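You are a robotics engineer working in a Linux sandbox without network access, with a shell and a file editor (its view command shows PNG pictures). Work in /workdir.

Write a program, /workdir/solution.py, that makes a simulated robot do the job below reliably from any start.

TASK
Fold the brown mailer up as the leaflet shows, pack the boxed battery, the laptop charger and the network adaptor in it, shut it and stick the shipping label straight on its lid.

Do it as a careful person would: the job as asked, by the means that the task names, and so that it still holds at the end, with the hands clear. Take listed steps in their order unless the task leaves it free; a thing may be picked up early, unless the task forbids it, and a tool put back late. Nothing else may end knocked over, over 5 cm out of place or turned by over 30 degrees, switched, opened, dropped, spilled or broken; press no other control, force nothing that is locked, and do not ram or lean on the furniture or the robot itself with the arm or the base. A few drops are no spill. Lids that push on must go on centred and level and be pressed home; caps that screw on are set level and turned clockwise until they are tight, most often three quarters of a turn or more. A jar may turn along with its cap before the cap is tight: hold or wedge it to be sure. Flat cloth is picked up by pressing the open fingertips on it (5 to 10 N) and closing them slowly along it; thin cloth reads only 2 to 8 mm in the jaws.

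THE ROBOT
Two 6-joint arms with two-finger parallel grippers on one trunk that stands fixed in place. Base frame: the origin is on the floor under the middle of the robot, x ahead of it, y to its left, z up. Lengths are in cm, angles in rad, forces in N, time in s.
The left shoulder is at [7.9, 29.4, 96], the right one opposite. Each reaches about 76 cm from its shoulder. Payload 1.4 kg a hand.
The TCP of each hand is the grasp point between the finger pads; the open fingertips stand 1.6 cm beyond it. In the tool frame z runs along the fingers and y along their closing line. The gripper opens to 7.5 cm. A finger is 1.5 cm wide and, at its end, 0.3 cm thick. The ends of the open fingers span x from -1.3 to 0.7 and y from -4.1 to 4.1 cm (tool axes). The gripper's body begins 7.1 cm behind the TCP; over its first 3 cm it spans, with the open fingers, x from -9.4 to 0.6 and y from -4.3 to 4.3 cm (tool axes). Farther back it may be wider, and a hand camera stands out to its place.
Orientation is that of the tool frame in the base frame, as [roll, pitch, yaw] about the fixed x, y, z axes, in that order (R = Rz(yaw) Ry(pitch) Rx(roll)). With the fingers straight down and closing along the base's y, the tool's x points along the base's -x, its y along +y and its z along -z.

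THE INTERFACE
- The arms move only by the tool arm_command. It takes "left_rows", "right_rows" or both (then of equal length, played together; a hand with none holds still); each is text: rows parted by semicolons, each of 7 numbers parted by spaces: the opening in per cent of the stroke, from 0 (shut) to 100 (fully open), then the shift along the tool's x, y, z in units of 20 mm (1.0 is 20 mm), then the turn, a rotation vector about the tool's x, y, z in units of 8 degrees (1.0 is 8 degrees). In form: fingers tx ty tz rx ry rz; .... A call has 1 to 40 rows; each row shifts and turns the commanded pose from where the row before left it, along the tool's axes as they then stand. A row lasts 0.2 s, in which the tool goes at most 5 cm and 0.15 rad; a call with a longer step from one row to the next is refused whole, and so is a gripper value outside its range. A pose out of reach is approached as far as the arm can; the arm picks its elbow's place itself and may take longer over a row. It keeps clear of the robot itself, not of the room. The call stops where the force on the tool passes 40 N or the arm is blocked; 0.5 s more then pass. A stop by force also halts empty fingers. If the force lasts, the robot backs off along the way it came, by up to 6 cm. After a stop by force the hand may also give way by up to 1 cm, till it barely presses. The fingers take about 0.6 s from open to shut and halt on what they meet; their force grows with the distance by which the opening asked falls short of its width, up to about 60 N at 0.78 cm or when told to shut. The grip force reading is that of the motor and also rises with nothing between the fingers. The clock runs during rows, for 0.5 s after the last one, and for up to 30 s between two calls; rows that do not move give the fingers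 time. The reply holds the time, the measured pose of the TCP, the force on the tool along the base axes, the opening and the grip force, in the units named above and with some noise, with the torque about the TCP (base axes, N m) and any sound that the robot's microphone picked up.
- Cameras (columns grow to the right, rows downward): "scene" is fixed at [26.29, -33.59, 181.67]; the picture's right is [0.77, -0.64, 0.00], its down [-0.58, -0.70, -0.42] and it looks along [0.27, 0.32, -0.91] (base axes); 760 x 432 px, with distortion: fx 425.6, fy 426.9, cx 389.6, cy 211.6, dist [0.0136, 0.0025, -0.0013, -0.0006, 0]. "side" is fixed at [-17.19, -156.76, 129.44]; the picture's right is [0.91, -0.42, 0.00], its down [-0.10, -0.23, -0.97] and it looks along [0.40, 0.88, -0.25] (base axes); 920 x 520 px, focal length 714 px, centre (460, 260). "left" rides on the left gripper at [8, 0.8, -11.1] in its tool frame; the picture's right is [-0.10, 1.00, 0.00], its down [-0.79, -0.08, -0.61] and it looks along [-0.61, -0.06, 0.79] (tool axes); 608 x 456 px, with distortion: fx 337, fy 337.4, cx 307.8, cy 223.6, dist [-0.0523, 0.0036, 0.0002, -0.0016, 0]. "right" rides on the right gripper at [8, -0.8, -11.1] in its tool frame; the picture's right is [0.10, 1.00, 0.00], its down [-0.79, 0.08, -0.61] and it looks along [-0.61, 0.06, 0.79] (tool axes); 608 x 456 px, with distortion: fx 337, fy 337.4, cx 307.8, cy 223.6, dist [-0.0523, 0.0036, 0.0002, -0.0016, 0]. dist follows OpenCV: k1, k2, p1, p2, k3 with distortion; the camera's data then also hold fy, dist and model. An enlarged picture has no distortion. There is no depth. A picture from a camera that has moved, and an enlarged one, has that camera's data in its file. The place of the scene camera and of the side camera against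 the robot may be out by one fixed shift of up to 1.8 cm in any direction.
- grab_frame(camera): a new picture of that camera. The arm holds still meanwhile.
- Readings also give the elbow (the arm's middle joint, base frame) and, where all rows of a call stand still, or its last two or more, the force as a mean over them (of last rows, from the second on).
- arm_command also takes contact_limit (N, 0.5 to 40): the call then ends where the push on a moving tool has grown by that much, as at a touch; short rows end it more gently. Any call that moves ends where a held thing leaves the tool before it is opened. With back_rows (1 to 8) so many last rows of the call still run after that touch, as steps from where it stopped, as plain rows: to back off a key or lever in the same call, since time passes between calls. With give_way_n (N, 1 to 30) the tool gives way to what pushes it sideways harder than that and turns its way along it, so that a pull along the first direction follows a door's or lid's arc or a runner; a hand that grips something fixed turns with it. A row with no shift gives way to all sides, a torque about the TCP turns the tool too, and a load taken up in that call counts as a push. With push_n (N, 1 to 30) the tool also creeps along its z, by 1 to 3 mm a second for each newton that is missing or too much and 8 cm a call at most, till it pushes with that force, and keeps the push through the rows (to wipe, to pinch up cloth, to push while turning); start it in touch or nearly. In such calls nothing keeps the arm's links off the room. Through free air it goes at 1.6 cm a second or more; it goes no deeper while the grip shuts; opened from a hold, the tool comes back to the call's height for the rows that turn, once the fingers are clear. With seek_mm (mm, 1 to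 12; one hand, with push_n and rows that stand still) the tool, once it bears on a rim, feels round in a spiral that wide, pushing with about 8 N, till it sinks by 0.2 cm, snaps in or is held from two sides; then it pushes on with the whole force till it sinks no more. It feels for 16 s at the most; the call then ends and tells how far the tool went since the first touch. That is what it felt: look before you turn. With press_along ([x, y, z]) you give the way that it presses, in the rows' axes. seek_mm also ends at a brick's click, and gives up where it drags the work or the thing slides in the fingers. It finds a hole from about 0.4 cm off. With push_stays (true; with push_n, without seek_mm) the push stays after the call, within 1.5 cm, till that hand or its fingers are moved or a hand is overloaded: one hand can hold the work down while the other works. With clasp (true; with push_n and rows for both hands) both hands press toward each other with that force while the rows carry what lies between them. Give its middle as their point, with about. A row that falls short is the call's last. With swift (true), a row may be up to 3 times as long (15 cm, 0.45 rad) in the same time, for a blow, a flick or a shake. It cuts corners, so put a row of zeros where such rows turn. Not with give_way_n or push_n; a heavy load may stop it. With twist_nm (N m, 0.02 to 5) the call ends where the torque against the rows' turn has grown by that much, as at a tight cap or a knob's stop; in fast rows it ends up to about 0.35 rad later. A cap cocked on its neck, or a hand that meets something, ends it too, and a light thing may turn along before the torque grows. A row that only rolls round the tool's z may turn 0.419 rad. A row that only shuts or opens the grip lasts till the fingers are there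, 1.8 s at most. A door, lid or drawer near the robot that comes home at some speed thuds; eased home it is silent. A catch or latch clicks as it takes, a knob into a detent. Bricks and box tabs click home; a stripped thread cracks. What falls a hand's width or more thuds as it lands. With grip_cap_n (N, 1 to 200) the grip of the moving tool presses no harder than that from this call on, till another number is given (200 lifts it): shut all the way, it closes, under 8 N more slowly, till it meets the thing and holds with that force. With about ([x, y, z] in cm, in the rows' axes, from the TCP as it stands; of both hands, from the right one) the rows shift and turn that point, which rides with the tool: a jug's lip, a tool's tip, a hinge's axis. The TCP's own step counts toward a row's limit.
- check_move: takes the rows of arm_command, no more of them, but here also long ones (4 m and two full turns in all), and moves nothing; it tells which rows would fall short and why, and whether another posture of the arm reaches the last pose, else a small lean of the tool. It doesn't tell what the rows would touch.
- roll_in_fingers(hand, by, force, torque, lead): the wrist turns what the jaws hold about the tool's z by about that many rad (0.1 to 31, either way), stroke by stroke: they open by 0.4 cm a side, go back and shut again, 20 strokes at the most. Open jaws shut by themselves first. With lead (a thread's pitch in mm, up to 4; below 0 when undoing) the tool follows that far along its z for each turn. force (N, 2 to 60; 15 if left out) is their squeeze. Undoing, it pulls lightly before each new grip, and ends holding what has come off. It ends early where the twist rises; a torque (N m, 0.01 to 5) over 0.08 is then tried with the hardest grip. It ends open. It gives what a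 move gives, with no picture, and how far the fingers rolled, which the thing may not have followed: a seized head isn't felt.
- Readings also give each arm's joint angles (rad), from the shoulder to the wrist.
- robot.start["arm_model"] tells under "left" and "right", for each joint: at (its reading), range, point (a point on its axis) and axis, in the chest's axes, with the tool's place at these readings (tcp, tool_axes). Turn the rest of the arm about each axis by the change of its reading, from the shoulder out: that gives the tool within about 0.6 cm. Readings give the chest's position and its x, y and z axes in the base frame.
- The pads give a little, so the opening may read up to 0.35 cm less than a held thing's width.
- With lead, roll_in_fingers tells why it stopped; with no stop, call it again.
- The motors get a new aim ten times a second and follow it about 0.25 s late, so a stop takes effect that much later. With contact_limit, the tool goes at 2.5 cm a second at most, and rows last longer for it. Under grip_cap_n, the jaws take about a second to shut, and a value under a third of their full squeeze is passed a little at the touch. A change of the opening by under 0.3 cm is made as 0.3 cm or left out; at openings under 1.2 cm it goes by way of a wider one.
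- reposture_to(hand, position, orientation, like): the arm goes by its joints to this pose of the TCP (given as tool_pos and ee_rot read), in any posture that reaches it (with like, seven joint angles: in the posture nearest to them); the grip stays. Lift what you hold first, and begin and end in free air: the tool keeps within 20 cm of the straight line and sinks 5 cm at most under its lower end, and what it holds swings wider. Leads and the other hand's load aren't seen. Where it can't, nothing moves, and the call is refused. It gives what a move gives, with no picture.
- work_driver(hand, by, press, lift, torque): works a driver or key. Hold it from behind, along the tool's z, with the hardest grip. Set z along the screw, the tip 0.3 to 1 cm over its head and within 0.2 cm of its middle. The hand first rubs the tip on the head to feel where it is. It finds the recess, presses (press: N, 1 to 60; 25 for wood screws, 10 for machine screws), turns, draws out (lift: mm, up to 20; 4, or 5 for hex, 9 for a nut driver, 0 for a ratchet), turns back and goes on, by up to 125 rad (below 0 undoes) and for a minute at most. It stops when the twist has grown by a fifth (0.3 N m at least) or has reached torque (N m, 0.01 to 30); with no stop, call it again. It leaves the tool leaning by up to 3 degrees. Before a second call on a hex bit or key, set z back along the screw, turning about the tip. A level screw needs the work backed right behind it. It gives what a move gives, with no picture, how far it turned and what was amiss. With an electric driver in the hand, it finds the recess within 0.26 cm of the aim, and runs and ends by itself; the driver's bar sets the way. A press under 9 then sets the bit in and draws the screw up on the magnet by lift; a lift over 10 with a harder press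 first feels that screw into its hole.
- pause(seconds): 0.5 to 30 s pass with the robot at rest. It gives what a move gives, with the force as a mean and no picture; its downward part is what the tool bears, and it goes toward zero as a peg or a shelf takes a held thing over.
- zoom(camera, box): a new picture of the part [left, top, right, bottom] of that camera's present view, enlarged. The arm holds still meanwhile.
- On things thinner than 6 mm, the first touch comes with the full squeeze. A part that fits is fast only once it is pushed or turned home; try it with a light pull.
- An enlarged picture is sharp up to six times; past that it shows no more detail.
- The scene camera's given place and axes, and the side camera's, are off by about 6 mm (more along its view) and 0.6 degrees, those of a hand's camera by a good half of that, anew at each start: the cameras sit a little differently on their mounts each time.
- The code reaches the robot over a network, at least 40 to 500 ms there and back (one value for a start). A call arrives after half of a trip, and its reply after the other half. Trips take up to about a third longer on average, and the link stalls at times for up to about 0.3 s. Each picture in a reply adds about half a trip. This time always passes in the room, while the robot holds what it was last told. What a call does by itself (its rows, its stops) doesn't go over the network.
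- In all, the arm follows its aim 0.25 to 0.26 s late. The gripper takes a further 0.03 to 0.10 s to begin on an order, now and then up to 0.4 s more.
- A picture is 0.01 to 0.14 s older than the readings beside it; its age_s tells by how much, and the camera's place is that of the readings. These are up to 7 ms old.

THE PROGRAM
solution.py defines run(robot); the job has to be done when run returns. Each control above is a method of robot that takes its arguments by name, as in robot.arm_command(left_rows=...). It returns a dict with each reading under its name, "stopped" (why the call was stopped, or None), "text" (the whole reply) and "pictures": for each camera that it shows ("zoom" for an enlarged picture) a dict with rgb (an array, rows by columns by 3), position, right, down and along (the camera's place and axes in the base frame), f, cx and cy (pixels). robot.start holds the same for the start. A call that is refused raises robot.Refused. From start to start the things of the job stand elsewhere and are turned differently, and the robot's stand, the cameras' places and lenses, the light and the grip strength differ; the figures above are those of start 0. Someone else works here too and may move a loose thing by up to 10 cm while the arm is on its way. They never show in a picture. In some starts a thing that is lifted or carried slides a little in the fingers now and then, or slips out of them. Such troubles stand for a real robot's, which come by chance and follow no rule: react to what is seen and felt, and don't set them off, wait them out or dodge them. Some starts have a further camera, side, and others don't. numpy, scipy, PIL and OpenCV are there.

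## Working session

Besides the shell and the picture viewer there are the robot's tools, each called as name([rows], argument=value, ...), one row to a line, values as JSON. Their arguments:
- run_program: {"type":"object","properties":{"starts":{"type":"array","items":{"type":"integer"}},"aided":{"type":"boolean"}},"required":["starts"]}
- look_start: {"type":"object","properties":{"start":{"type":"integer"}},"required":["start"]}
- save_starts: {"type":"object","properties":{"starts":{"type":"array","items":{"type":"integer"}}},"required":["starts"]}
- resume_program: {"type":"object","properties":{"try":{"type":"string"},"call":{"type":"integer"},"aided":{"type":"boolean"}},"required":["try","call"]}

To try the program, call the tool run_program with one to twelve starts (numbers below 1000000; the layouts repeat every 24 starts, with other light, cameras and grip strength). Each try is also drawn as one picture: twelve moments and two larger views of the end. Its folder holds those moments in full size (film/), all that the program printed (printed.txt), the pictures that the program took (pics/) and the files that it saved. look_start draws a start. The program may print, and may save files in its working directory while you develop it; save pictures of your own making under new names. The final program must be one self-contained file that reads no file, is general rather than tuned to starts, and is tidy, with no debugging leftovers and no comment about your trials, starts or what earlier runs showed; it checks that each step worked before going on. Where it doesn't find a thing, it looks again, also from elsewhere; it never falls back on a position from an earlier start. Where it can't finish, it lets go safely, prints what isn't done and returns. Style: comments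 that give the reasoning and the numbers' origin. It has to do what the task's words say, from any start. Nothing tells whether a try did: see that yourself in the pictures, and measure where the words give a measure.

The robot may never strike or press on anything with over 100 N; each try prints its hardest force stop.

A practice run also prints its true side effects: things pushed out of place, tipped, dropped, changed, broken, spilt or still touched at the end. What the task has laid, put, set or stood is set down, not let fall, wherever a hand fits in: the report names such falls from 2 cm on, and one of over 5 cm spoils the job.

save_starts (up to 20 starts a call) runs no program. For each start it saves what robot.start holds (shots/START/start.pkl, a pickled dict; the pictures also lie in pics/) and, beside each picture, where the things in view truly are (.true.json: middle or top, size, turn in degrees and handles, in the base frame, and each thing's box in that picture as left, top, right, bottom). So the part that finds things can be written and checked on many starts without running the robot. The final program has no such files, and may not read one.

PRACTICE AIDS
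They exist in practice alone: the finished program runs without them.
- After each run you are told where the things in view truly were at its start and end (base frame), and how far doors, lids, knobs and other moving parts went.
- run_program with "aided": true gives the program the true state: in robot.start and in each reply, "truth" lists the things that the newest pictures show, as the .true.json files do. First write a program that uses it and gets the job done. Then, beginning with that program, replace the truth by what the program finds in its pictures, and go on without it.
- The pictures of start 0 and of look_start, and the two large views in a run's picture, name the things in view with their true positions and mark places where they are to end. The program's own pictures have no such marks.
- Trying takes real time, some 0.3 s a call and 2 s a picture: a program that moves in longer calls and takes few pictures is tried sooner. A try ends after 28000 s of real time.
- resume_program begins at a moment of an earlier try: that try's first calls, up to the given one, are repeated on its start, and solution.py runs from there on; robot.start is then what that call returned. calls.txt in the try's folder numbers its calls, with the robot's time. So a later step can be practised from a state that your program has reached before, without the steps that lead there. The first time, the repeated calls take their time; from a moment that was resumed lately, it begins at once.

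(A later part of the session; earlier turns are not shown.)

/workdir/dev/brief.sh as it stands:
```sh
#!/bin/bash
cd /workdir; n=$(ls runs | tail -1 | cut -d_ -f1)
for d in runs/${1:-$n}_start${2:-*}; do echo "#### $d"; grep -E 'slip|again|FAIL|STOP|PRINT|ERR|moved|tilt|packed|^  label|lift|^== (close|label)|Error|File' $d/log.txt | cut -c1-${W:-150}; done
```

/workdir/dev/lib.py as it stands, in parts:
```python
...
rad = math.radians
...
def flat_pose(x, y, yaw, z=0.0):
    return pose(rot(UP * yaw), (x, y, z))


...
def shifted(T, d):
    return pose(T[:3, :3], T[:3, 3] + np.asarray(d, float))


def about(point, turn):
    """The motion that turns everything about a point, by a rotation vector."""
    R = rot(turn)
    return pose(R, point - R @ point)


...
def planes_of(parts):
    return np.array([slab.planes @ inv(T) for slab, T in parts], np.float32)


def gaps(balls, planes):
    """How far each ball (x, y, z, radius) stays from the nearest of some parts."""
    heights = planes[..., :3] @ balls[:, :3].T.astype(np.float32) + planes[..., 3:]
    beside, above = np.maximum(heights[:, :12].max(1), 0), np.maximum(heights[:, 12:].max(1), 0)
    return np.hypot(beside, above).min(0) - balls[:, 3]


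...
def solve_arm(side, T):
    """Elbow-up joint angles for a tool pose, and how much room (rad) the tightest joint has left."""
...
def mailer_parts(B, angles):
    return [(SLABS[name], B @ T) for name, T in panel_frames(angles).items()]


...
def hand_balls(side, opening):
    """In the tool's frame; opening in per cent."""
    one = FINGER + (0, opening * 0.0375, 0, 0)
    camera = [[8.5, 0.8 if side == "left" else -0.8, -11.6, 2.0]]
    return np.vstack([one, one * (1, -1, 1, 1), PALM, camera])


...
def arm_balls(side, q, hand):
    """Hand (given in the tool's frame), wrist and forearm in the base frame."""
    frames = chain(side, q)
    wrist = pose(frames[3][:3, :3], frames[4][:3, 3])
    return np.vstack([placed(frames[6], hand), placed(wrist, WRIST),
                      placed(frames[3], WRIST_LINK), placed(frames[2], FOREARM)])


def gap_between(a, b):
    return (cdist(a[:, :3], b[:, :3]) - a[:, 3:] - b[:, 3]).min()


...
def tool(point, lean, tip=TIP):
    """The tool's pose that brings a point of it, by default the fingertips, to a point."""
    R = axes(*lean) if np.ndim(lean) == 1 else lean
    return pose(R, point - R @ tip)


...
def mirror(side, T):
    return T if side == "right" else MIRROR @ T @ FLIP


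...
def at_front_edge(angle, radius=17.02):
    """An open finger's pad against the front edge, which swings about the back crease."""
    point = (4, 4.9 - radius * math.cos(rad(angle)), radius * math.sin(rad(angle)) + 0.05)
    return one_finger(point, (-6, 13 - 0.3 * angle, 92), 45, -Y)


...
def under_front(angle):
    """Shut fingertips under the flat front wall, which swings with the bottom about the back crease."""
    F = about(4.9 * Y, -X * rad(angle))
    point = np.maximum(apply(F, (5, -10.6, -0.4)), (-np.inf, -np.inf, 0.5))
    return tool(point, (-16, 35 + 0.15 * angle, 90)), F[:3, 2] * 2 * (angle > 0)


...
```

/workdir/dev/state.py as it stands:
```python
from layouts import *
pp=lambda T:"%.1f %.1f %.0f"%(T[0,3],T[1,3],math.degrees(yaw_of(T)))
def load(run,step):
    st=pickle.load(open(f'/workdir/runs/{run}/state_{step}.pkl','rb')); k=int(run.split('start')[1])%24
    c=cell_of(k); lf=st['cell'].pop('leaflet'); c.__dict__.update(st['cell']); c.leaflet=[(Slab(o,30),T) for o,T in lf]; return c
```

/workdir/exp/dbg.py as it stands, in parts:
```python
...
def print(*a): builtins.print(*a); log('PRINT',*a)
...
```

```bash
cd /workdir; W=130 dev/brief.sh; awk 'NR%6==0' /tmp/mon.txt | tr '\n' ';'
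```

```text
#### runs/135_start10
   slip
   again raise the front wall a row fell short
   slip
   again raise the front wall a row fell short
   again raise the front wall a row fell short
   slip
   again raise the front wall a row fell short
FAIL walls Trouble('could not raise the front wall')
#### runs/135_start12
  see 122 moved 1.4 2.0 -3.6 
  see 136 moved -1.4 1.7 -5.0 
  see 164 moved 0.6 0.8 -22.9 
   again raise the front wall a row fell short
  see 199 moved 1.2 1.8 -3.2 
  see 213 moved 0.5 0.6 -3.4 
   slip
   again raise the front wall the right hand did not get where it was sent
  see 241 tilt 4 f14/5 b0
  see 287 ERR -0.1 -0.7 0.0 tilt 23 b5/25 l-5
  see 308 ERR -12.3 -5.9 -14.8 tilt 13 b-0 l-6
  see 329 ERR -12.9 -6.5 -15.6 tilt 12 b0 l-6
   again the front is not between the fingers
  see 349 moved 11.0 9.9 16.8 tilt 12 
  see 356 moved 2.6 3.2 -2.5 tilt 2 
   again raise the back wall the left hand did not get where it was sent
  see 372 moved -2.4 7.3 6.1 tilt 14 f88/49 b9/20 l-4
FAIL walls Trouble('could not raise the back wall')
#### runs/135_start13
  see 126 moved 1.2 -0.2 3.8 
   slip
   slip
   slip
   slip
   slip
   again raise the front wall the front edge slips off the finger
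   slip
   slip
   slip
   slip
   slip
   again raise the front wall the front edge slips off the finger
  see 227 moved 0.9 -0.5 3.7 
   slip
   slip
   slip
   slip
   slip
   again raise the front wall the front edge slips off the finger
  see 327 tilt 20 b3/26 l1
  see 349 moved 2.0 1.3 1.8 b33 l10/1
   again set the back wall the right hand can't reach its work
   again the front is not between the fingers
  see 408 ERR -0.4 -0.7 -0.3 tilt 35 b37/-0
   again the front is not between the fingers
  see 428 moved 5.6 0.5 17.2 
   again the front is not between the fingers
  see 448 moved -2.6 2.4 -10.0 ERR 0.2 -1.1 -0.1 tilt 38 b36/-0
  see 455 moved 0.8 2.3 -1.9 ERR -2.7 0.4 0.5 tilt 3 
  see 474 moved -0.7 -2.1 -10.8 f88/46 b78 l3 fl1 lbe-3 rbe1
   again stopped in row 3 (left hand): the held thing left the tool; the commanded pose is now the measured one
   again set the front wall the adaptor is nowhere to be seen
  see 805 moved 1.2 -0.1 -0.8 b72 lo43
  see 913 moved -0.1 -1.4 0.5 b84/76 ro55 rt57/40 ri57/68
  packed b [-0.2  0.   1.1] y-1 t0 c [-2.6 -0.1  3.1] y-1 t0 a [ 5.8 -0.3  2.8] y-90 t0
== close n1253 t2832 p245 cpu112 36.6 0.3 -89 
     lift 8 6 -4.4
  label [ 1.2 -0.2  7.4] 1.0 3 [7.2 7.6]
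== label n1298 t2949 p252 cpu114 36.7 0.3 -89 
#### runs/135_start14
  see 87 moved -0.0 0.9 -4.1 
  see 101 moved 0.1 0.8 -3.6 
   slip
   again raise the front wall the left hand did not get where it was sent
  see 146 tilt 4 f16/4 b0
  see 160 tilt 4 
   STOP 394 stopped in row 2 (right hand): the force on the tool passed its limit at 40 N (the readings are from after the
   again raise the right wall stopped in row 2 (right hand): the force on the tool passed its limit at 40 N (the readings are from
  see 412 moved -0.6 -1.2 0.0 b80 ro0
   again raise the right wall the front is not between the fingers
   again raise the right wall the front is not between the fingers
   again raise the right wall the front is not between the fingers
FAIL ends Trouble('could not raise the right wall')
#### runs/135_start15
   STOP 95 stopped in row 37 (right hand): the force on the tool passed its limit at 45 N (the readings are from after th
   again stopped in row 37 (right hand): the force on the tool passed its limit at 45 N (the readings are from after the stop); th
  see 117 moved -12.9 -5.1 37.9 ERR 3.2 5.6 110.9 
  see 123 ERR 3.3 4.8 109.8 
  see 129 ERR 3.1 5.6 111.1 
  see 135 ERR 3.2 5.0 110.1 
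  see 141 ERR 3.0 5.8 111.6 
  see 147 ERR 3.1 5.6 111.0 
  see 153 ERR 3.0 5.3 110.9 
  see 159 ERR 3.3 4.6 109.3 
  see 165 ERR 3.2 5.6 111.1 
  see 171 ERR 3.0 5.4 110.8 
  see 177 ERR 3.3 4.6 109.4 
FAIL walls Trouble('could not make room for the hands')
#### runs/135_start16
  see 107 moved 0.3 -0.4 4.3 
   slip
   slip
   slip
   slip
   slip
   again raise the front wall the front edge slips off the finger
   slip
   slip
   slip
   slip
   slip
   again raise the front wall the front edge slips off the finger
  see 212 moved 0.4 0.0 3.7 
   slip
   slip
   slip
   again raise the front wall a row fell short
   slip
   slip
   again raise the front wall a row fell short
FAIL walls Trouble('could not raise the front wall')
#### runs/135_start17
   again the left hand did not get where it was sent
   again the left hand did not get where it was sent
   STOP 110 stopped in row 2 (left hand): the arm was blocked; the commanded pose is now the measured one
   STOP 115 stopped in row 18 (left hand): the arm was blocked; the commanded pose is now the measured one
   again the left hand did not get where it was sent
   STOP 126 stopped in row 1 (left hand): the arm was blocked; the commanded pose is now the measured one
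   again the left hand did not get where it was sent
   STOP 139 stopped in row 1 (left hand): the arm was blocked; the commanded pose is now the measured one
   STOP 143 stopped in row 8 (left hand): the arm was blocked; the commanded pose is now the measured one
  see 188 moved -1.7 -1.4 -9.5 
  see 202 moved -1.1 -1.0 -6.0 
   again the left hand did not get where it was sent
   STOP 207 stopped in row 19 (left hand): the arm was blocked; the commanded pose is now the measured one
FAIL walls Trouble('the battery is nowhere to be seen')
#### runs/135_start18
   again stopped in row 5 (left hand): the held thing left the tool; the commanded pose is now the measured one
  see 156 moved 2.1 -1.8 7.8 
   slip
   slip
   again raise the front wall the right hand did not get where it was sent
  see 188 tilt 3 f6 b-1
   again raise the right wall the right hand did not get where it was sent
   again raise the right wall the right hand did not get where it was sent
   again raise the right wall the right hand did not get where it was sent
   again raise the right wall the right hand did not get where it was sent
FAIL ends Trouble('could not raise the right wall')
#### runs/135_start19
  see 107 moved -1.3 0.9 -23.3 
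  see 120 moved 1.1 -0.0 -25.3 
  see 133 moved 1.3 2.0 -1.2 
  see 147 moved 0.9 1.3 -1.9 
   slip
   again raise the front wall a row fell short
   again raise the front wall a row fell short
   slip
   again raise the front wall a row fell short
   again raise the front wall a row fell short
FAIL walls Trouble('could not raise the front wall')
#### runs/135_start2
  see 107 moved -1.4 -0.3 -0.1 
   slip
   again raise the front wall a row fell short
  see 162 moved -3.5 -4.6 -6.6 tilt 4 f10/-0 b-1
  see 168 tilt 4 
  see 174 tilt 4 
  see 180 tilt 4 
  see 186 tilt 4 
  see 192 tilt 4 
  see 198 tilt 4 
  see 204 tilt 4 
  see 210 tilt 4 
  see 216 tilt 4 
  see 222 tilt 4 
  see 228 tilt 4 
  see 234 tilt 4 
   again raise the front wall could not make room for the hands
  see 243 tilt 4 f10/-0 b-3
  see 249 tilt 4 
  see 255 tilt 4 
  see 261 tilt 4 
  see 267 tilt 4 
  see 273 tilt 4 
  see 279 tilt 4 
  see 285 tilt 4 
  see 291 tilt 4 
  see 297 tilt 4 
  see 303 tilt 4 
  see 309 tilt 4 
  see 315 tilt 4 
   again raise the front wall could not make room for the hands
  see 324 tilt 4 f10/-0 b-3
  see 330 tilt 4 
  see 336 tilt 4 
  see 342 tilt 4 
  see 348 tilt 4 
  see 354 tilt 4 
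  see 360 tilt 4 
  see 366 tilt 4 
  see 372 tilt 4 
  see 378 tilt 4 
  see 384 tilt 4 
  see 390 tilt 4 
  see 396 tilt 4 
   again raise the front wall could not make room for the hands
  see 405 tilt 4 f10/-0 b-3
FAIL walls Trouble('could not raise the front wall')
#### runs/135_start8
  see 89 moved -2.6 -0.8 -6.1 
   slip
   slip
   again raise the front wall a row fell short
   STOP 150 stopped in row 5 (left hand): the force on the tool passed its limit at 40 N (the readings are from after the 
   again raise the front wall stopped in row 5 (left hand): the force on the tool passed its limit at 40 N (the readings are from 
   slip
   slip
   again raise the front wall a row fell short
   slip
   again raise the front wall a row fell short
  see 250 moved 0.2 1.4 2.0 f-9/1 b0
FAIL walls Trouble('could not raise the front wall')
#### runs/135_start9
  see 91 moved -2.4 -0.8 -4.5 
   slip
   slip
   slip
   slip
   slip
   again raise the front wall the front edge slips off the finger
   slip
   again raise the front wall a row fell short
   slip
   slip
   slip
   slip
   slip
   again raise the front wall the front edge slips off the finger
   slip
   slip
   slip
   slip
   slip
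   again raise the front wall the front edge slips off the finger
FAIL walls Trouble('could not raise the front wall')
23:43:10 2336 1.38 50;23:49:10 1014 0.54 23;23:55:10 766 0.33 14;00:01:11 457 0.06 6;00:07:11 434 0.00 6;00:13:11 425 0.00 6;00:19:11 420 0.06 6;00:25:11 424 0.00 6;00:31:12 425 0.06 6;
```

```bash
cd /workdir; for k in 10 19 9; do echo "## $k"; grep -v "pick\|grip\|down \|slid" runs/135_start$k/log.txt | cut -c1-190 | sed -n '3,22p'; done
```

```text
## 10
   place 39.4 -4.4 -88 -> 42.0 0.0 -82 2.9
   aside charger 63.3 18.7 3
   place 39.4 -4.4 -88 -> 42.0 0.0 -82 2.9
  see 90 
    edge l [ 3.8 -9.9  0.3] lag [ 0.1 -0.5  0.1] F [ 0.  6. -1.] w3.46
   SHORT 97 left hand out of reach, approached as far as the arm can: row 5 (row 5: the arm would meet the other arm; short by 0.5 cm and 0.017 rad)
    a21 l [ 2.9 -5.8  6.8] lag [ 1.  -3.6 -0.4] F [ 1. -0.  3.] w3.39
   slip
   SHORT 99 left hand out of reach, approached as far as the arm can: row 1 (row 1: the arm would meet the other arm; short by 0.5 cm and 0.017 rad)
   SHORT 101 left hand out of reach, approached as far as the arm can: row 1 (row 1: the arm would meet the other arm; short by 2.8 cm and 0.07 rad)
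   again raise the front wall a row fell short
  see 119 f-3 b1
    edge l [  4.1 -10.2   0.2] lag [-0.2 -0.3  0.2] F [ 0.  6. -1.] w3.46
    a21 l [ 3.8 -6.2  6.5] lag [ 0.1 -3.1 -0.1] F [-0.  1.  3.] w3.39
   slip
   SHORT 127 left hand out of reach, approached as far as the arm can: row 2 (row 2: the arm would meet the other arm; short by 1.5 cm and 0.052 rad)
   SHORT 129 left hand out of reach, approached as far as the arm can: row 1 (row 1: the arm would meet the other arm; short by 3.0 cm and 0.07 rad)
   again raise the front wall a row fell short
  see 147 f-4 b1
    edge l [  4.1 -10.2   0.3] lag [-0.1 -0.3  0.2] F [ 0.  6. -1.] w3.46
## 19
   place 49.1 1.3 123 -> 40.5 -2.5 -96 2.5
   aside charger 47.9 28.4 51
   place 49.1 1.3 123 -> 40.5 -2.5 -96 2.5
   aside adaptor 44.6 -29.0 131
   place 49.1 1.3 123 -> 40.5 -2.5 -96 2.5
   SHORT 102 left hand out of reach, approached as far as the arm can: row 9 (row 9: the arm would meet the other arm; short by 0.6 cm and 0.0 rad)
  see 107 moved -1.3 0.9 -23.3 
   place 41.9 -0.7 -179 -> 40.5 -2.5 -96 2.5
  see 120 moved 1.1 -0.0 -25.3 
   place 40.3 -3.5 -121 -> 40.5 -2.5 -96 2.5
  see 133 moved 1.3 2.0 -1.2 
   place 42.4 -4.0 -97 -> 40.5 -2.5 -96 2.5
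  see 147 moved 0.9 1.3 -1.9 
   place 41.7 -3.6 -98 -> 41.7 -3.6 -98 0.8
    edge r [  3.9 -10.6   0.4] lag [0.1 0.1 0. ] F [ 0.  7. -3.] w3.43
   SHORT 154 right hand out of reach, approached as far as the arm can: row 5 (row 5: the arm would meet the other arm; short by 1.5 cm and 0.035 rad)
    a21 r [ 3.9 -9.9  4.6] lag [0.  0.6 1.8] F [ 1.  4. 10.] w3.47
   slip
   SHORT 156 right hand out of reach, approached as far as the arm can: row 2 (row 2: the arm would meet the other arm; short by 0.7 cm and 0.017 rad)
    edge r [  4.1 -10.6   0.5] lag [-0.1  0.1 -0. ] F [ 0.  7. -3.] w3.43
## 9
   place 44.4 6.5 -110 -> 40.5 0.0 -89 3.0
   aside adaptor 48.4 -25.4 16
   place 44.4 6.5 -110 -> 40.5 0.0 -89 3.0
  see 91 moved -2.4 -0.8 -4.5 
    edge r [ 4.6 -9.9  0.4] lag [-0.7 -0.6  0. ] F [-1.  6. -2.] w3.44
    a21 r [ 3.7 -6.3  7.2] lag [ 0.3 -3.  -0.8] F [-1.  2. -1.] w3.40
   slip
   SHORT 99 right hand out of reach, approached as far as the arm can: row 3 (row 3: the arm would meet the other arm; short by 1.4 cm and 0.052 rad)
    edge r [ 4.5 -9.9  0.4] lag [-0.6 -0.5  0. ] F [-0.  6. -2.] w3.44
   SHORT 104 right hand out of reach, approached as far as the arm can: row 6 (row 6: the arm would meet the other arm; short by 1.3 cm and 0.035 rad)
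    a21 r [ 2.7 -3.8  6.2] lag [ 1.2 -5.5  0.1] F [ 2. -4.  7.] w3.40
   slip
   SHORT 106 right hand out of reach, approached as far as the arm can: row 5 (row 5: the arm would meet the other arm; short by 1.2 cm and 0.035 rad)
    edge r [ 4.5 -9.9  0.3] lag [-0.6 -0.6  0.1] F [-0.  6. -2.] w3.46
   SHORT 111 right hand out of reach, approached as far as the arm can: row 5 (row 5: the arm would meet the other arm; short by 0.7 cm and 0.0 rad)
    a21 r [ 4.6 -9.2  4. ] lag [-0.7 -0.1  2.3] F [ 1.  6. 10.] w3.47
   slip
   SHORT 113 right hand out of reach, approached as far as the arm can: row 6 (row 6: the arm would meet the other arm; short by 1.2 cm and 0.052 rad)
    edge r [ 4.7 -9.9  0.4] lag [-0.7 -0.6  0.1] F [-1.  6. -2.] w3.44
   SHORT 118 right hand out of reach, approached as far as the arm can: row 6 (row 6: the arm would meet the other arm; short by 1.3 cm and 0.035 rad)
```

```bash
cd /workdir; cat > /tmp/t.py <<'E'
from state import *
Bs=[flat_pose(x,y,rad(w),74) for x,y,w in ((42,0,-90),(45,0,-96),(39,0,-82),(45,-5,-96),(41,7,-92))]
def parts(B,a): return mailer_parts(B@about(np.array([0,4.9,0]),-X*rad(a)),{'back':a})
def ab(side,B,T,g): return arm_balls(side,solve_arm(side,B@mirror(side,T))[0],hand_balls(side,g))
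work=[[ab('right',B,at_front_edge(a),45) for a in (0,21,45)]+[ab('right',B,shifted(at_front_edge(21),(0,4.5,4)),45)]+[ab('right',B,under_front(a)[0],0) for a in (30,56)] for B in Bs[:3]]
def ev(lean,pt):
    T=tool(pt,lean); room=min(15*solve_arm('left',B@mirror('left',T))[1] for B in Bs); B=Bs[0]
    balls=ab('left',B,T,0); hi=balls[balls[:,2]>77]
    arm=np.min([[gap_between(ab('left',B,T,0),w) for w in ws] for B,ws in zip(Bs,work)],0)
    return lean,pt,round(float(room),1),[round(float(gaps(hi,planes_of(parts(B,a))).min()),1) for a in (30,45,56)],arm.round(1)
print(ev((-35,10,10),(4,8,.3))); print(ev((-25,8,100),(4,8.7,.3)))
res=[ev(l,p) for l in itertools.product((-55,-45,-35),(-20,-10,0,10),(-10,20,45,70,90,120,160)) for p in ((4,8.7,.3),(7.5,8.7,.3))]
for r in sorted(res,key=lambda r:-min(r[2],r[3][2]*2.5,r[4].min()-3))[:10]: print(r)
E
dev/py /tmp/t.py; for k in 12 13; do echo "## $k"; grep -v "pick\|grip\|down \|slid\|SHORT\|slip\|edge\|a21" runs/135_start$k/log.txt | cut -c1-150 | awk '/tipped/{f=1} f' | head -14; done
```

```text
((-35, 10, 10), (4, 8, 0.3), 5.8, [1.4, -1.4, -0.8], array([ 9.2,  7.4,  6.2,  6.1, 14.6, 13.2]))
((-25, 8, 100), (4, 8.7, 0.3), 8.3, [2.4, 2.4, 2.4], array([ 7.1,  2.7,  0.2,  0. , 11.7,  7.5]))
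((-55, 0, 90), (7.5, 8.7, 0.3), 8.4, [2.3, 2.3, 2.3], array([14.2, 11.5, 10.8, 10.3, 18.6, 16.3]))
((-45, 0, 90), (7.5, 8.7, 0.3), 7.3, [2.4, 2.5, 2.5], array([13.3,  9.8,  8.6,  8.6, 17.4, 14.6]))
((-55, 0, 70), (7.5, 8.7, 0.3), 5.2, [2.1, 2.1, 2.1], array([14.4, 11.6, 11.3, 11.1, 18.4, 16.9]))
((-55, 0, 90), (4, 8.7, 0.3), 8.8, [2.3, 2.3, 2.3], array([12.1,  8.8,  8.3,  8.1, 16.6, 13.5]))
((-55, 0, 70), (4, 8.7, 0.3), 4.4, [2.1, 2.1, 2.1], array([12.2,  9.1,  8.7,  8.4, 16.5, 14.8]))
((-55, 10, 70), (4, 8.7, 0.3), 9.3, [2.1, 2.0, 1.5], array([11.2,  8.6,  8.6,  8.2, 16.6, 13.9]))
((-55, 10, 70), (7.5, 8.7, 0.3), 8.9, [2.1, 2.0, 1.5], array([13.7, 11.3, 11.1, 10.6, 18.9, 16.5]))
((-45, 10, 90), (7.5, 8.7, 0.3), 10.9, [2.3, 2.3, 1.4], array([11. ,  9. ,  8.3,  7.9, 15.9, 13.3]))
((-35, 0, 90), (7.5, 8.7, 0.3), 3.4, [2.4, 2.4, 2.4], array([12. ,  7.9,  6.1,  6.2, 15.8, 12.9]))
((-45, 0, 90), (4, 8.7, 0.3), 5.3, [2.4, 2.5, 2.5], array([11.2,  7.2,  5.9,  5.8, 15.2, 12. ]))
## 12
    tipped r [ 4.8 -4.3 12.5] lag [0.2 0.2 0.1] F [0. 2. 1.] w0.00
    under r [  5.1 -11.    0.3] lag [-0.1  0.4  0.2] F [-0.  2. -1.] w0.00
    apex r [ 5.  -5.6  5.7] lag [0.  0.2 0.1] F [-0.  6. -1.] w0.00
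  see 269 f43 b22
    apex r [ 9.1 12.  17.7] lag [-0.4 -0.2  0.8] F [-1. -1.  1.] w0.00
  see 287 ERR -0.1 -0.7 0.0 tilt 23 b5/25 l-5
    apex r [ 8.6  9.1 18.9] lag [0.1 0.7 0.3] F [ 0. -0.  0.] w0.00
  see 308 ERR -12.3 -5.9 -14.8 tilt 13 b-0 l-6
    apex r [ 8.6  6.8 19.4] lag [0.1 1.  0.2] F [0. 0. 0.] w0.00
  see 329 ERR -12.9 -6.5 -15.6 tilt 12 b0 l-6
   place 39.4 1.1 -95 -> 40.5 0.0 -89 3.0
   again the front is not between the fingers
  see 349 moved 11.0 9.9 16.8 tilt 12 
   place 48.2 -10.8 -78 -> 40.5 0.0 -89 3.0
## 13
    tipped r [ 5.  -4.3 12.4] lag [-0.   0.2  0.3] F [0. 1. 2.] w0.00
    under r [  5.3 -11.2   0.1] lag [-0.3  0.6  0.4] F [-0.  3. -2.] w0.00
    apex r [ 5.1 -5.5  5.7] lag [-0.1  0.1  0. ] F [-0.  6. -2.] w0.00
  see 309 f44 b20
    apex r [ 9.1 11.8 18. ] lag [-0.4  0.1  0.5] F [-1. -1.  1.] w0.00
  see 327 tilt 20 b3/26 l1
    apex r [ 8.8  9.5 18.8] lag [-0.1  0.3  0.3] F [-0. -1.  1.] w0.00
  see 349 moved 2.0 1.3 1.8 b33 l10/1
   again set the back wall the right hand can't reach its work
  see 362 b37 l-1 fl12 lbe-6 rbe-1
   place 42.7 -8.3 -87 -> 40.5 0.0 -89 3.0
   aside charger 39.9 40.1 -1
   place 42.7 -8.3 -87 -> 40.5 0.0 -89 3.0
   again the front is not between the fingers
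```

```bash
cd /workdir; ls; wc -l src/*; cat src/60_fold.py
```

```text
build.py
dev
exp
old
pics
runs
shots
solution.py
src
start0
   210 src/10_geom.py
    82 src/20_mailer.py
    65 src/25_body.py
   180 src/28_vision.py
   186 src/30_motion.py
   175 src/40_cell.py
   242 src/45_survey.py
   132 src/48_track.py
   163 src/50_hand.py
   193 src/53_items.py
   167 src/56_place.py
   371 src/60_fold.py
    86 src/65_pack.py
   153 src/70_close.py
   156 src/80_label.py
    54 src/90_run.py
  2615 total


# ---------------------------------------------------------------------------
# Leaflet step 2: the front and back walls
# ---------------------------------------------------------------------------
HOLD_BACK_WALL = tool((4, 8.7, 0.3), (-25, 8, 100))
HOLD_MIDDLE = tool((1, 0, 0.3), (-11, 3, 17))
HOLD_END = tool((7, 0.5, 0.3), (-35, 8, 80))
HOLD_INNER_WALL = tool((20.5, 0, 0.3), (-40, 0, 90))
FRONT_LEANS = {0: (-16, 35, 90), 90: (-22, 40, 90)}
FRONT_UP = Fold("front", "front", (5, -10.5, -0.5), FRONT_LEANS, 26)
BEFORE_FRONT = tool((5, -13.8, 0.5), (-16, 16, 90))
FRONT_OVER = Fold("front", "front", (-4, -10.9, -0.5), FRONT_LEANS, 24)
# The back wall is raised by the flap's edge, with the side of a finger 2.8 cm above its tip.
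BACK_UP = Fold("back", "flap", (8.7, 24.5, -0.9), {12: (-42, 34, -15), 60: (-62, 22, -15), 100: (-55, 5, -15)},
               28, tip=np.array([0.3, 0, -1.2]))


def at_front_edge(angle, radius=17.02):
    """An open finger's pad against the front edge, which swings about the back crease."""
    point = (4, 4.9 - radius * math.cos(rad(angle)), radius * math.sin(rad(angle)) + 0.05)
    return one_finger(point, (-6, 13 - 0.3 * angle, 92), 45, -Y)


def crack(hand):
    """No finger gets under flat card, but a rubber pad pressed against its edge lifts it by friction.
    That bends the back crease, after which the front edge stays clear of the table."""
    def rising(angle, force):
        force = np.interp(angle, (3, 12, 30, 45), (6, force, force, min(force, 9)))
        return at_front_edge(angle), rot(-X * rad(angle)) @ (0, force, 2)

    before = at_front_edge(0, 18.2)
    # A stiff crease needs more friction, but too hard a push would buckle a soft blank.
    for force in (7, 11, 12, 11, 12):
        hand.go(shifted(before, UP * 3), 45, margin=1.5)
        # The joints' friction takes up some 3 N, so it needs more to be sure that the tip is right down.
        hand.move([before, (before, -8 * UP), (before, -8 * UP)], 4)
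        hand.move([(at_front_edge(0), (0, 2, -7)), (at_front_edge(0), (0, 7, -6)), (at_front_edge(0), (0, 7, -3))], 3)
        say(hand, "edge")
        # Once the edge has slipped off the pad, nothing stands against the push and the hand runs ahead.
        for angles in ((3, 9, 15, 21), (27, 33, 39, 45, 45)):
            if np.linalg.norm(hand.lag()) < 1.8:
                hand.move([rising(angle, force) for angle in angles], 12)
                say(hand, "a%d" % angles[-1])
        if np.linalg.norm(hand.lag()) < 1.8:
            return hand.move([at_front_edge(45), at_front_edge(25, 18.5), at_front_edge(14, 19)], 8)
        note("slip")
        hand.move([shifted(hand.aim, UP * 3)], 8)
    raise Trouble("the front edge slips off the finger")


def under_front(angle):
    """Shut fingertips under the flat front wall, which swings with the bottom about the back crease."""
    F = about(4.9 * Y, -X * rad(angle))
    point = np.maximum(apply(F, (5, -10.6, -0.4)), (-np.inf, -np.inf, 0.5))
    return tool(point, (-16, 35 + 0.15 * angle, 90)), F[:3, 2] * 2 * (angle > 0)


def raise_front(cell, hand):
    holder = hand.other
    holder.press(HOLD_BACK_WALL, 20)
    holder.move([(HOLD_BACK_WALL, (0, -4, -21))])
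    if cell.angles["front"] + cell.angles["back"] < 9:
        crack(hand)
        hand.move([shifted(BEFORE_FRONT, UP * 2.5)], 8, 0)
    else:
        hand.go(shifted(BEFORE_FRONT, UP * 2.5), 0, margin=1.5)
    hand.move([BEFORE_FRONT, under_front(0)], 4)
    # The back crease has to be bent so far that the lid stays off the table for all its weight.
    hand.move([under_front(angle) for angle in range(8, 57, 8)], 10)
    cell.arms.wait(2)
    say(hand, "tipped")
    hand.move([under_front(angle) for angle in range(48, -1, -8)], 12)
    holder.draw_off(UP * 5)
    holder.move([shifted(HOLD_MIDDLE, UP * 5), shifted(HOLD_MIDDLE, UP * 3)])
    holder.move([HOLD_MIDDLE, (HOLD_MIDDLE, -20 * UP)], 4)
    say(hand, "under")
    hand.move(FRONT_UP.sweep((5, 0.5), (30, 1.2), (60, 1)), 5)
    FRONT_UP.lead(hand, 60, 90, ([0], [1]))
    say(hand, "apex")
    hand.move(FRONT_UP.sweep((90, 1), (35, 0)), 10)
    cell.angles.update(front=42, back=16)
    hand.leave((2, -3, 3))
    holder.press(HOLD_END, 20)


def raise_back(cell, hand, count):
    hand.other.press(HOLD_END, 20)
    first, last = BACK_UP.pose(9), min(72 + 6 * count, 84)
    hand.go(shifted(first, (4, 0, 3)), 0)
    hand.move([shifted(first, X * 4), first], 5)
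    hand.move(BACK_UP.sweep((9, 0), (30, 1), (last, 1)), 11)
    cell.arms.wait(1 + 2 * count)
    say(hand, "apex", BACK_UP.tip)
    hand.move(BACK_UP.sweep((last, 1), (25, 0)))
    cell.angles["back"] = 27
    hand.leave(X * 7)
    hand.other.press(HOLD_INNER_WALL, 25, 100)


def behind_lid(back, lid, panel, point, lean, moment, drag=0.0):
    F = panel_frames({"back": back, "lid": lid})[panel]
    return tool(apply(F, (*point, -0.5)), lean), (F[:3, 2] - drag * F[:3, 1]) * moment / (point[1] - 4.9)


# Past upright the lid would take the bend in place of the back crease, so the finger slides down to the wall.
BACK_OVER = [behind_lid(*row) for row in (
    (104, 10, "flap", (6.5, 23.5), (-42, -8, -15), 30), (112, 8, "lid", (6, 19.5), (-37, -12, -15), 30, 0.4),
    (122, 4, "lid", (5, 15), (-33, -12, -15), 30, 0.4), (131, 0, "back", (3, 11.6), (-28, -12, -15), 30, 0.4),
    (138, 0, "back", (3, 11.4), (-28, -8, -15), 50), (144, 0, "back", (3, 11.4), (-28, -4, -15), 90))]
BACK_EASED = [behind_lid(*row) for row in (
    (130, 0, "back", (3, 11.4), (-28, -8, -15), 20), (112, 0, "lid", (5, 15), (-33, -12, -15), 10),
    (95, 0, "flap", (6.5, 23.5), (-42, -8, -15), 3), (70, 0, "flap", (8, 23.5), (-55, 0, -15), 0))]


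def get_behind_lid(cell, hand):
    """Come in from the side, behind the leaning lid; gives the angle at which the finger then stands."""
    angle = min(cell.angles["back"] + cell.angles["lid"] * 0.6 - 10, 70)
    hand.go(shifted(BACK_UP.pose(angle), X * 7), 0)
    hand.move([BACK_UP.pose(angle)], 10)
    return angle


def overbend_back(cell, hand):
    hand.other.press(HOLD_INNER_WALL, 25, 100)
    angle = get_behind_lid(cell, hand)
    hand.move(BACK_UP.sweep((angle, 0), (90, 1), (105, 1)))
    hand.move(BACK_OVER, 8)
    cell.arms.wait(4)  # a crease goes on yielding for some seconds
    say(hand, "apex")
    hand.move(BACK_EASED, 12)
    cell.angles.update(back=80, lid=2)
    hand.leave(X * 10)


def overbend_front(cell, hand):
    hand.other.press(HOLD_INNER_WALL, 25, 100)
    angle = max(cell.angles["front"] - 25, 10)
    hand.go(shifted(FRONT_OVER.pose(angle), (0, -2.5, 1)), 0, margin=1.5)
    hand.move(FRONT_OVER.sweep((angle, 0), (90, 1), (133, 1.3)), 12)
    hand.move(FRONT_OVER.sweep((133, 1.3), (143, 3.3)), 8)
    cell.arms.wait(4)
    say(hand, "apex")
    hand.move(FRONT_OVER.sweep((143, 2), (70, 0)))
    cell.angles["front"] = 82
    hand.leave((0, -2, 5))


def wall_needs(side):
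    return ([(side, T) for T in (at_front_edge(0, 18.2), BEFORE_FRONT, FRONT_UP.pose(0),
                                 shifted(BACK_UP.pose(9), X * 4), BACK_UP.pose(35), FRONT_OVER.pose(20), BACK_OVER[-1][0])]
            + [(OTHER[side], T) for T in (HOLD_BACK_WALL, HOLD_END, HOLD_INNER_WALL)])


def fold_walls(cell):
    hand = Hand(cell, max(SIDES, key=lambda side: best_place(cell, wall_needs(side))[1]))
    make_room(cell, wall_needs(hand.side))
    fold_until(cell, "raise the front wall", dict(front=28), ["back"], lambda _: raise_front(cell, hand))
    fold_until(cell, "raise the back wall", dict(back=14), ["lid"], lambda n: raise_back(cell, hand, n))
    fold_until(cell, "set the back wall", dict(back=66, lid=-20), ["flap", "left back ear", "right back ear"],
               lambda _: overbend_back(cell, hand))
    fold_until(cell, "set the front wall", dict(front=70), [], lambda _: overbend_front(cell, hand))
    hand.other.leave(UP * 4)


# ---------------------------------------------------------------------------
# Leaflet steps 3 to 5: ears, outer walls, inner walls. One hand holds the
# mailer by its front wall or by its lid, which also keeps that wall upright.
# ---------------------------------------------------------------------------
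WAY_OFF = {"front": (1, -0.5, 6), "lid": (9.5, 0, 1.5)}


def on_front_wall(angle):
    return tool(on_panel("front", (6, -9.1, 0), {"front": angle}), rot(X * rad(90 - angle)) @ axes(-20, 0, 90))


def on_lid(lid, back=89):
    """Pinching the lid's edge, between its hinge and the wing."""
    turned = panel_frames({"back": back, "lid": lid})["lid"] @ inv(panel_frames({"back": 90})["lid"])
    return turned @ tool((7.8, 4.9, 12), (-63, -1, -90))


def pinch(hand, panel="front", angle=88):
    """Take hold of the front wall or the lid, stand that wall at an angle, and press the mailer on the table with it."""
    cell, wall = hand.cell, "front" if panel == "front" else "back"
    if (cell.pinching, cell.pinched) != (hand.side, panel):
        unpinch(cell)
        T = on_front_wall(cell.angles[wall]) if panel == "front" else on_lid(cell.angles["lid"], cell.angles[wall])
        hand.go(shifted(T, WAY_OFF[panel]), 55, margin=1.5)
        hand.move([T], 10)
        hand.set_opening(0, 4, grip_cap_n=200)
        cell.pinching, cell.pinched = hand.side, panel
        if not 0.1 < cell.arms.width(hand.side) < 0.5:
            raise Trouble("the %s is not between the fingers" % panel)
    elif abs(cell.angles[wall] - angle) < 2.5:
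        return
    held, force = (on_front_wall(angle), 15) if panel == "front" else (on_lid(0, angle), 10)
    hand.move([(held, cell.arms.push[hand.side][2] * UP), (held, -force * UP)], 8)
    cell.angles.update({wall: angle, "lid": cell.angles["lid"] * (panel == "front")})


def unpinch(cell):
    if cell.pinching:
        hand, cell.pinching = Hand(cell, cell.pinching), None
        hand.move([hand.aim])
        hand.set_opening(45)
        hand.leave(WAY_OFF[cell.pinched])
        inspect(cell, ["front"] if cell.pinched == "front" else ["back", "lid"])


def ear_fold(wall, angle=88):
    y, lean = (-6.8, (-58, 15, -10)) if wall == "front" else (6.8, (-55, 35, -30))
    return Fold("right %s ear" % wall, "right %s ear" % wall, (13.1, y, -0.6), {0: lean}, 9, {wall: angle})


def fold_ear(cell, hand, wall, count):
    # Past upright a wall would lower its ear onto the flat end wall, where it jams. By the lid it is held less surely.
    pinch(hand.other, *(("front", 88 - 4 * count) if wall == "front" else ("lid", 85 - 4 * count)))
    name = hand.own(wall + " ear")
    fold, first = ear_fold(wall, cell.angles[wall]), min(cell.angles[name] - 25, 45)
    hand.go(shifted(fold.pose(first), (3, 0, 1)), 0, margin=1.5)
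    hand.move(fold.sweep((first, 0), (first + 45, 1), (90, 1), (138, 1 + 0.5 * count)), 6)
    cell.arms.wait(3)
    say(hand, "apex")
    hand.move(fold.sweep((138, 1), (65, 0)), 10)
    cell.angles[name] = 85
    hand.leave((6, 0, 3))


def fold_ears(cell, hand, walls):
    make_room(cell, end_needs(hand.side) + [(hand.other.side, shifted(on_lid(0), WAY_OFF["lid"]))], hand.other.side)
    for wall in walls:
        fold_until(cell, "fold in the %s %s ear" % (hand.side, wall), {hand.own(wall + " ear"): 60}, [],
                   lambda n: fold_ear(cell, hand, wall, n))


def behind_end_wall(outer, roll, y, lean=(-52, 20, -8), force=0.0, opening=0):
    """The inner finger on the outside of the inner wall, near its end; roll is the bend of the two top creases."""
    F = panel_frames({"right outer": outer, "right top": roll / 2, "right inner": roll / 2})["right inner"]
    point = apply(F, (np.interp(roll, (10, 60), (23.3, 22.6)), y, -0.5))
    point[2] = max(point[2], 0.5)
    return one_finger(point, lean, opening, -X), F[:3, 2] * force, opening


def rolling(outer, roll, force=0.0):
    """The fingers open as they roll the inner wall over, so that one of them stays outside the outer wall."""
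    share, upright = np.interp(roll, (10, 90), (0, 1)), np.interp(outer, (45, 90), (0, 1))
    return behind_end_wall(outer, roll, 0.8 + 1.2 * share, (-52 + 32 * share * upright, 28 + 5 * (upright + share), 8 * share - 8),
                           force, np.clip((roll - 10) * 2.5, 0, 100))


def raise_end_wall(cell, hand, count):
    """The holding hand lifts the whole mailer a little, so that a finger gets under the flat wall."""
    holder, under = hand.other, behind_end_wall(0, 0, -2)[0]
    pinch(holder)
    hand.go(shifted(under, (4, 0, 3)), 0, margin=1.5)
    hand.move([shifted(under, X * 4)], 8)
    held = holder.aim
    holder.move([held, shifted(held, UP * (3.8 + count))], 6)
    hand.move([under], 10)
    holder.move([held, (held, -15 * UP)], 5)
    say(hand, "under")
    hand.move([behind_end_wall(a, 0, -2, force=1.3) for a in range(5, 96, 10)], 8)
    cell.arms.wait(2)
    say(hand, "apex")
    hand.move([behind_end_wall(a, 0, -2) for a in range(85, 24, -10)])
    cell.angles[hand.own("outer")] = 36
    hand.leave((4, 0, 1))


def straighten_back(cell, hand):
    angle = get_behind_lid(cell, hand)
    hand.move(BACK_UP.sweep((angle, 0), (96, 0.6)))
    say(hand, "apex", BACK_UP.tip)
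    hand.move(BACK_UP.sweep((96, 0.5), (72, 0)))
    cell.angles["back"] = 84
    hand.leave(X * 10)


def astride_end_wall(angle, reach, push=(0, 0, 0), opening=None, tx=0):
    """One finger outside the upright outer wall, the other on the inner wall, which hangs from its top
    at an angle below level, at some reach from there."""
    x, _, z = np.array([9.63, 0, 7.45]) + rot(-Y * rad(angle)) @ (-reach, 0, 0.15)
    opening = opening or (10.47 - x) / STROKE
    return one_finger((x, 2.5, z), (tx, 40, 0), opening, -X), push, opening


def below_end_wall(outer, force=0.0):
    """The outer one of the open fingers on the outside of the outer wall."""
    F = panel_frames({"right outer": outer})["right outer"]
    lean = between(outer, (70, 90), ((-52, 28, -8), (-25, 38, 0)))
    return one_finger(apply(F, (15.7, 2, -0.3)), lean, 100, X), F[:3, 2] * force


def roll_end_wall(cell, hand):
    first = max(cell.angles[hand.own("outer")] - 22, 8)
    if cell.angles[hand.own("top")] + cell.angles[hand.own("inner")] < 50:
        hand.go(shifted(rolling(first, 0)[0], (4, 0, 0.5)), 0, margin=1.5)
        hand.move([rolling(a, 0) for a in np.linspace(first, 40, 4)] + [rolling(a, 5, 1.3) for a in range(55, 96, 10)], 10)
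        say(hand, "up")
        hand.move([rolling(90, roll, 2.5) for roll in range(10, 101, 10)], 6)
    else:
        # A wall that has sprung open again stands half rolled; pushed by its end, it would jam on the ears.
        hand.go(shifted(below_end_wall(first)[0], (5, 0, 1)), 100, margin=1.5)
        hand.move([below_end_wall(a, a / 30) for a in np.linspace(first, 90, 8)], 6)
    say(hand, "rolled")
    hand.move([astride_end_wall(*row) for row in (
        (15, 4.5, (0, 0, -3), 80, -10), (25, 4.4, (-1, 0, -4), 67), (45, 4.6, (-2, 0, -4)),
        (58, 5, (-2, 0, -3)), (70, 5, (-1, 0, -2)), (80, 4.9), (90, 4.9))], 3)


def lock_end_wall(cell, hand, count):
    # The ear of a leaning back wall stands so high that it keeps the tab from its slot, and lifting the mailer
    # has let that wall sag. Once one end is locked, it holds the front wall and mostly the back wall too.
    first = cell.angles[hand.other.own("outer")] < 80
    pinch(hand.other, "front" if first or cell.angles["back"] > 84 else "lid", 89)
    if first and (count == 0 or cell.angles["back"] < 83):
        straighten_back(cell, hand)
    cell.arms.clicked = False
    T = astride_end_wall(90, 5.2)[0]
    # A wall that is down but not locked stays where it is by friction.
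    if cell.angles[hand.own("outer")] > 80 and cell.angles[hand.own("top")] + cell.angles[hand.own("inner")] > 160:
        hand.go(T @ pose(p=-UP * 9), 40, margin=1.5)
        hand.move([T], 6)
    else:
        roll_end_wall(cell, hand)
    # Right down, the two walls and the ears between them read 0.85 cm. Low fingers have the most leverage for that.
    for _ in range(3):
        hand.set_opening(0, 4)
        shut = cell.arms.width(hand.side)
        say(hand, "shut")
        if not 1.1 < shut < 2.2:
            break
        hand.move([hand.aim] * 2 + [shifted(T, -0.3 * UP)] * 2, 4, (shut + 0.6) / STROKE)
    if not 0.5 < shut < 1.6 or np.linalg.norm(hand.lag()) > 2:
        raise Trouble("the end wall is not between the fingers")
    # The tab drops into its slot once the wall's top is pressed down (by the palm) and the walls are squeezed.
    hand.move([T] * 3, opening=22)
    snug = (shut + 0.06) / STROKE
    for force, opening in ((5, 22), (5, snug), (28, snug), (28, 22), (28, shut / STROKE), (28, 22), (32, snug), (32, snug - 2)):
        hand.move([(T, wrench(T, -force * UP, np.array([0.3, 0, -7.0])))] * 2, opening=opening)
        if cell.arms.clicked:
            break
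    say(hand, "locked %s" % force)
    hand.set_opening(22)
    hand.move([T])
    hand.set_opening(40, 2)
    cell.angles.update({hand.own(part): 90 for part in ("outer", "top", "inner", "front ear", "back ear")})
    hand.leave(T[:3, 2] * -9)


def end_needs(side):
    return [(OTHER[side], on_front_wall(88))] + [(side, T) for T in (
        shifted(ear_fold("front").pose(-25), (3, 0, 1)), shifted(ear_fold("back").pose(-25), (3, 0, 1)),
        shifted(behind_end_wall(0, 0, -2)[0], X * 4), shifted(rolling(15, 0)[0], X * 4), astride_end_wall(90, 5)[0])]


def raise_end(cell, hand):
    make_room(cell, end_needs(hand.side), hand.other.side)
    fold_until(cell, "raise the %s wall" % hand.side, {hand.own("outer"): 18}, ["back"], lambda n: raise_end_wall(cell, hand, n))


def roll_end(cell, hand):
    def look():
        # A click vouches for the inner wall, which is hard to see.
        inspect(cell, ["back", *map(hand.own, ("outer",) if cell.arms.clicked else ("outer", "top", "inner"))])

    leaning = [(hand.side, T) for T in (shifted(BACK_UP.pose(60), X * 7), BACK_UP.pose(96)) if cell.angles["back"] < 85]
    make_room(cell, end_needs(hand.side) + leaning, hand.other.side)
    until(cell, "lock the %s wall" % hand.side, lambda: cell.arms.clicked and cell.angles[hand.own("outer")] > 80,
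          lambda n: lock_end_wall(cell, hand, n), look, 6)
```

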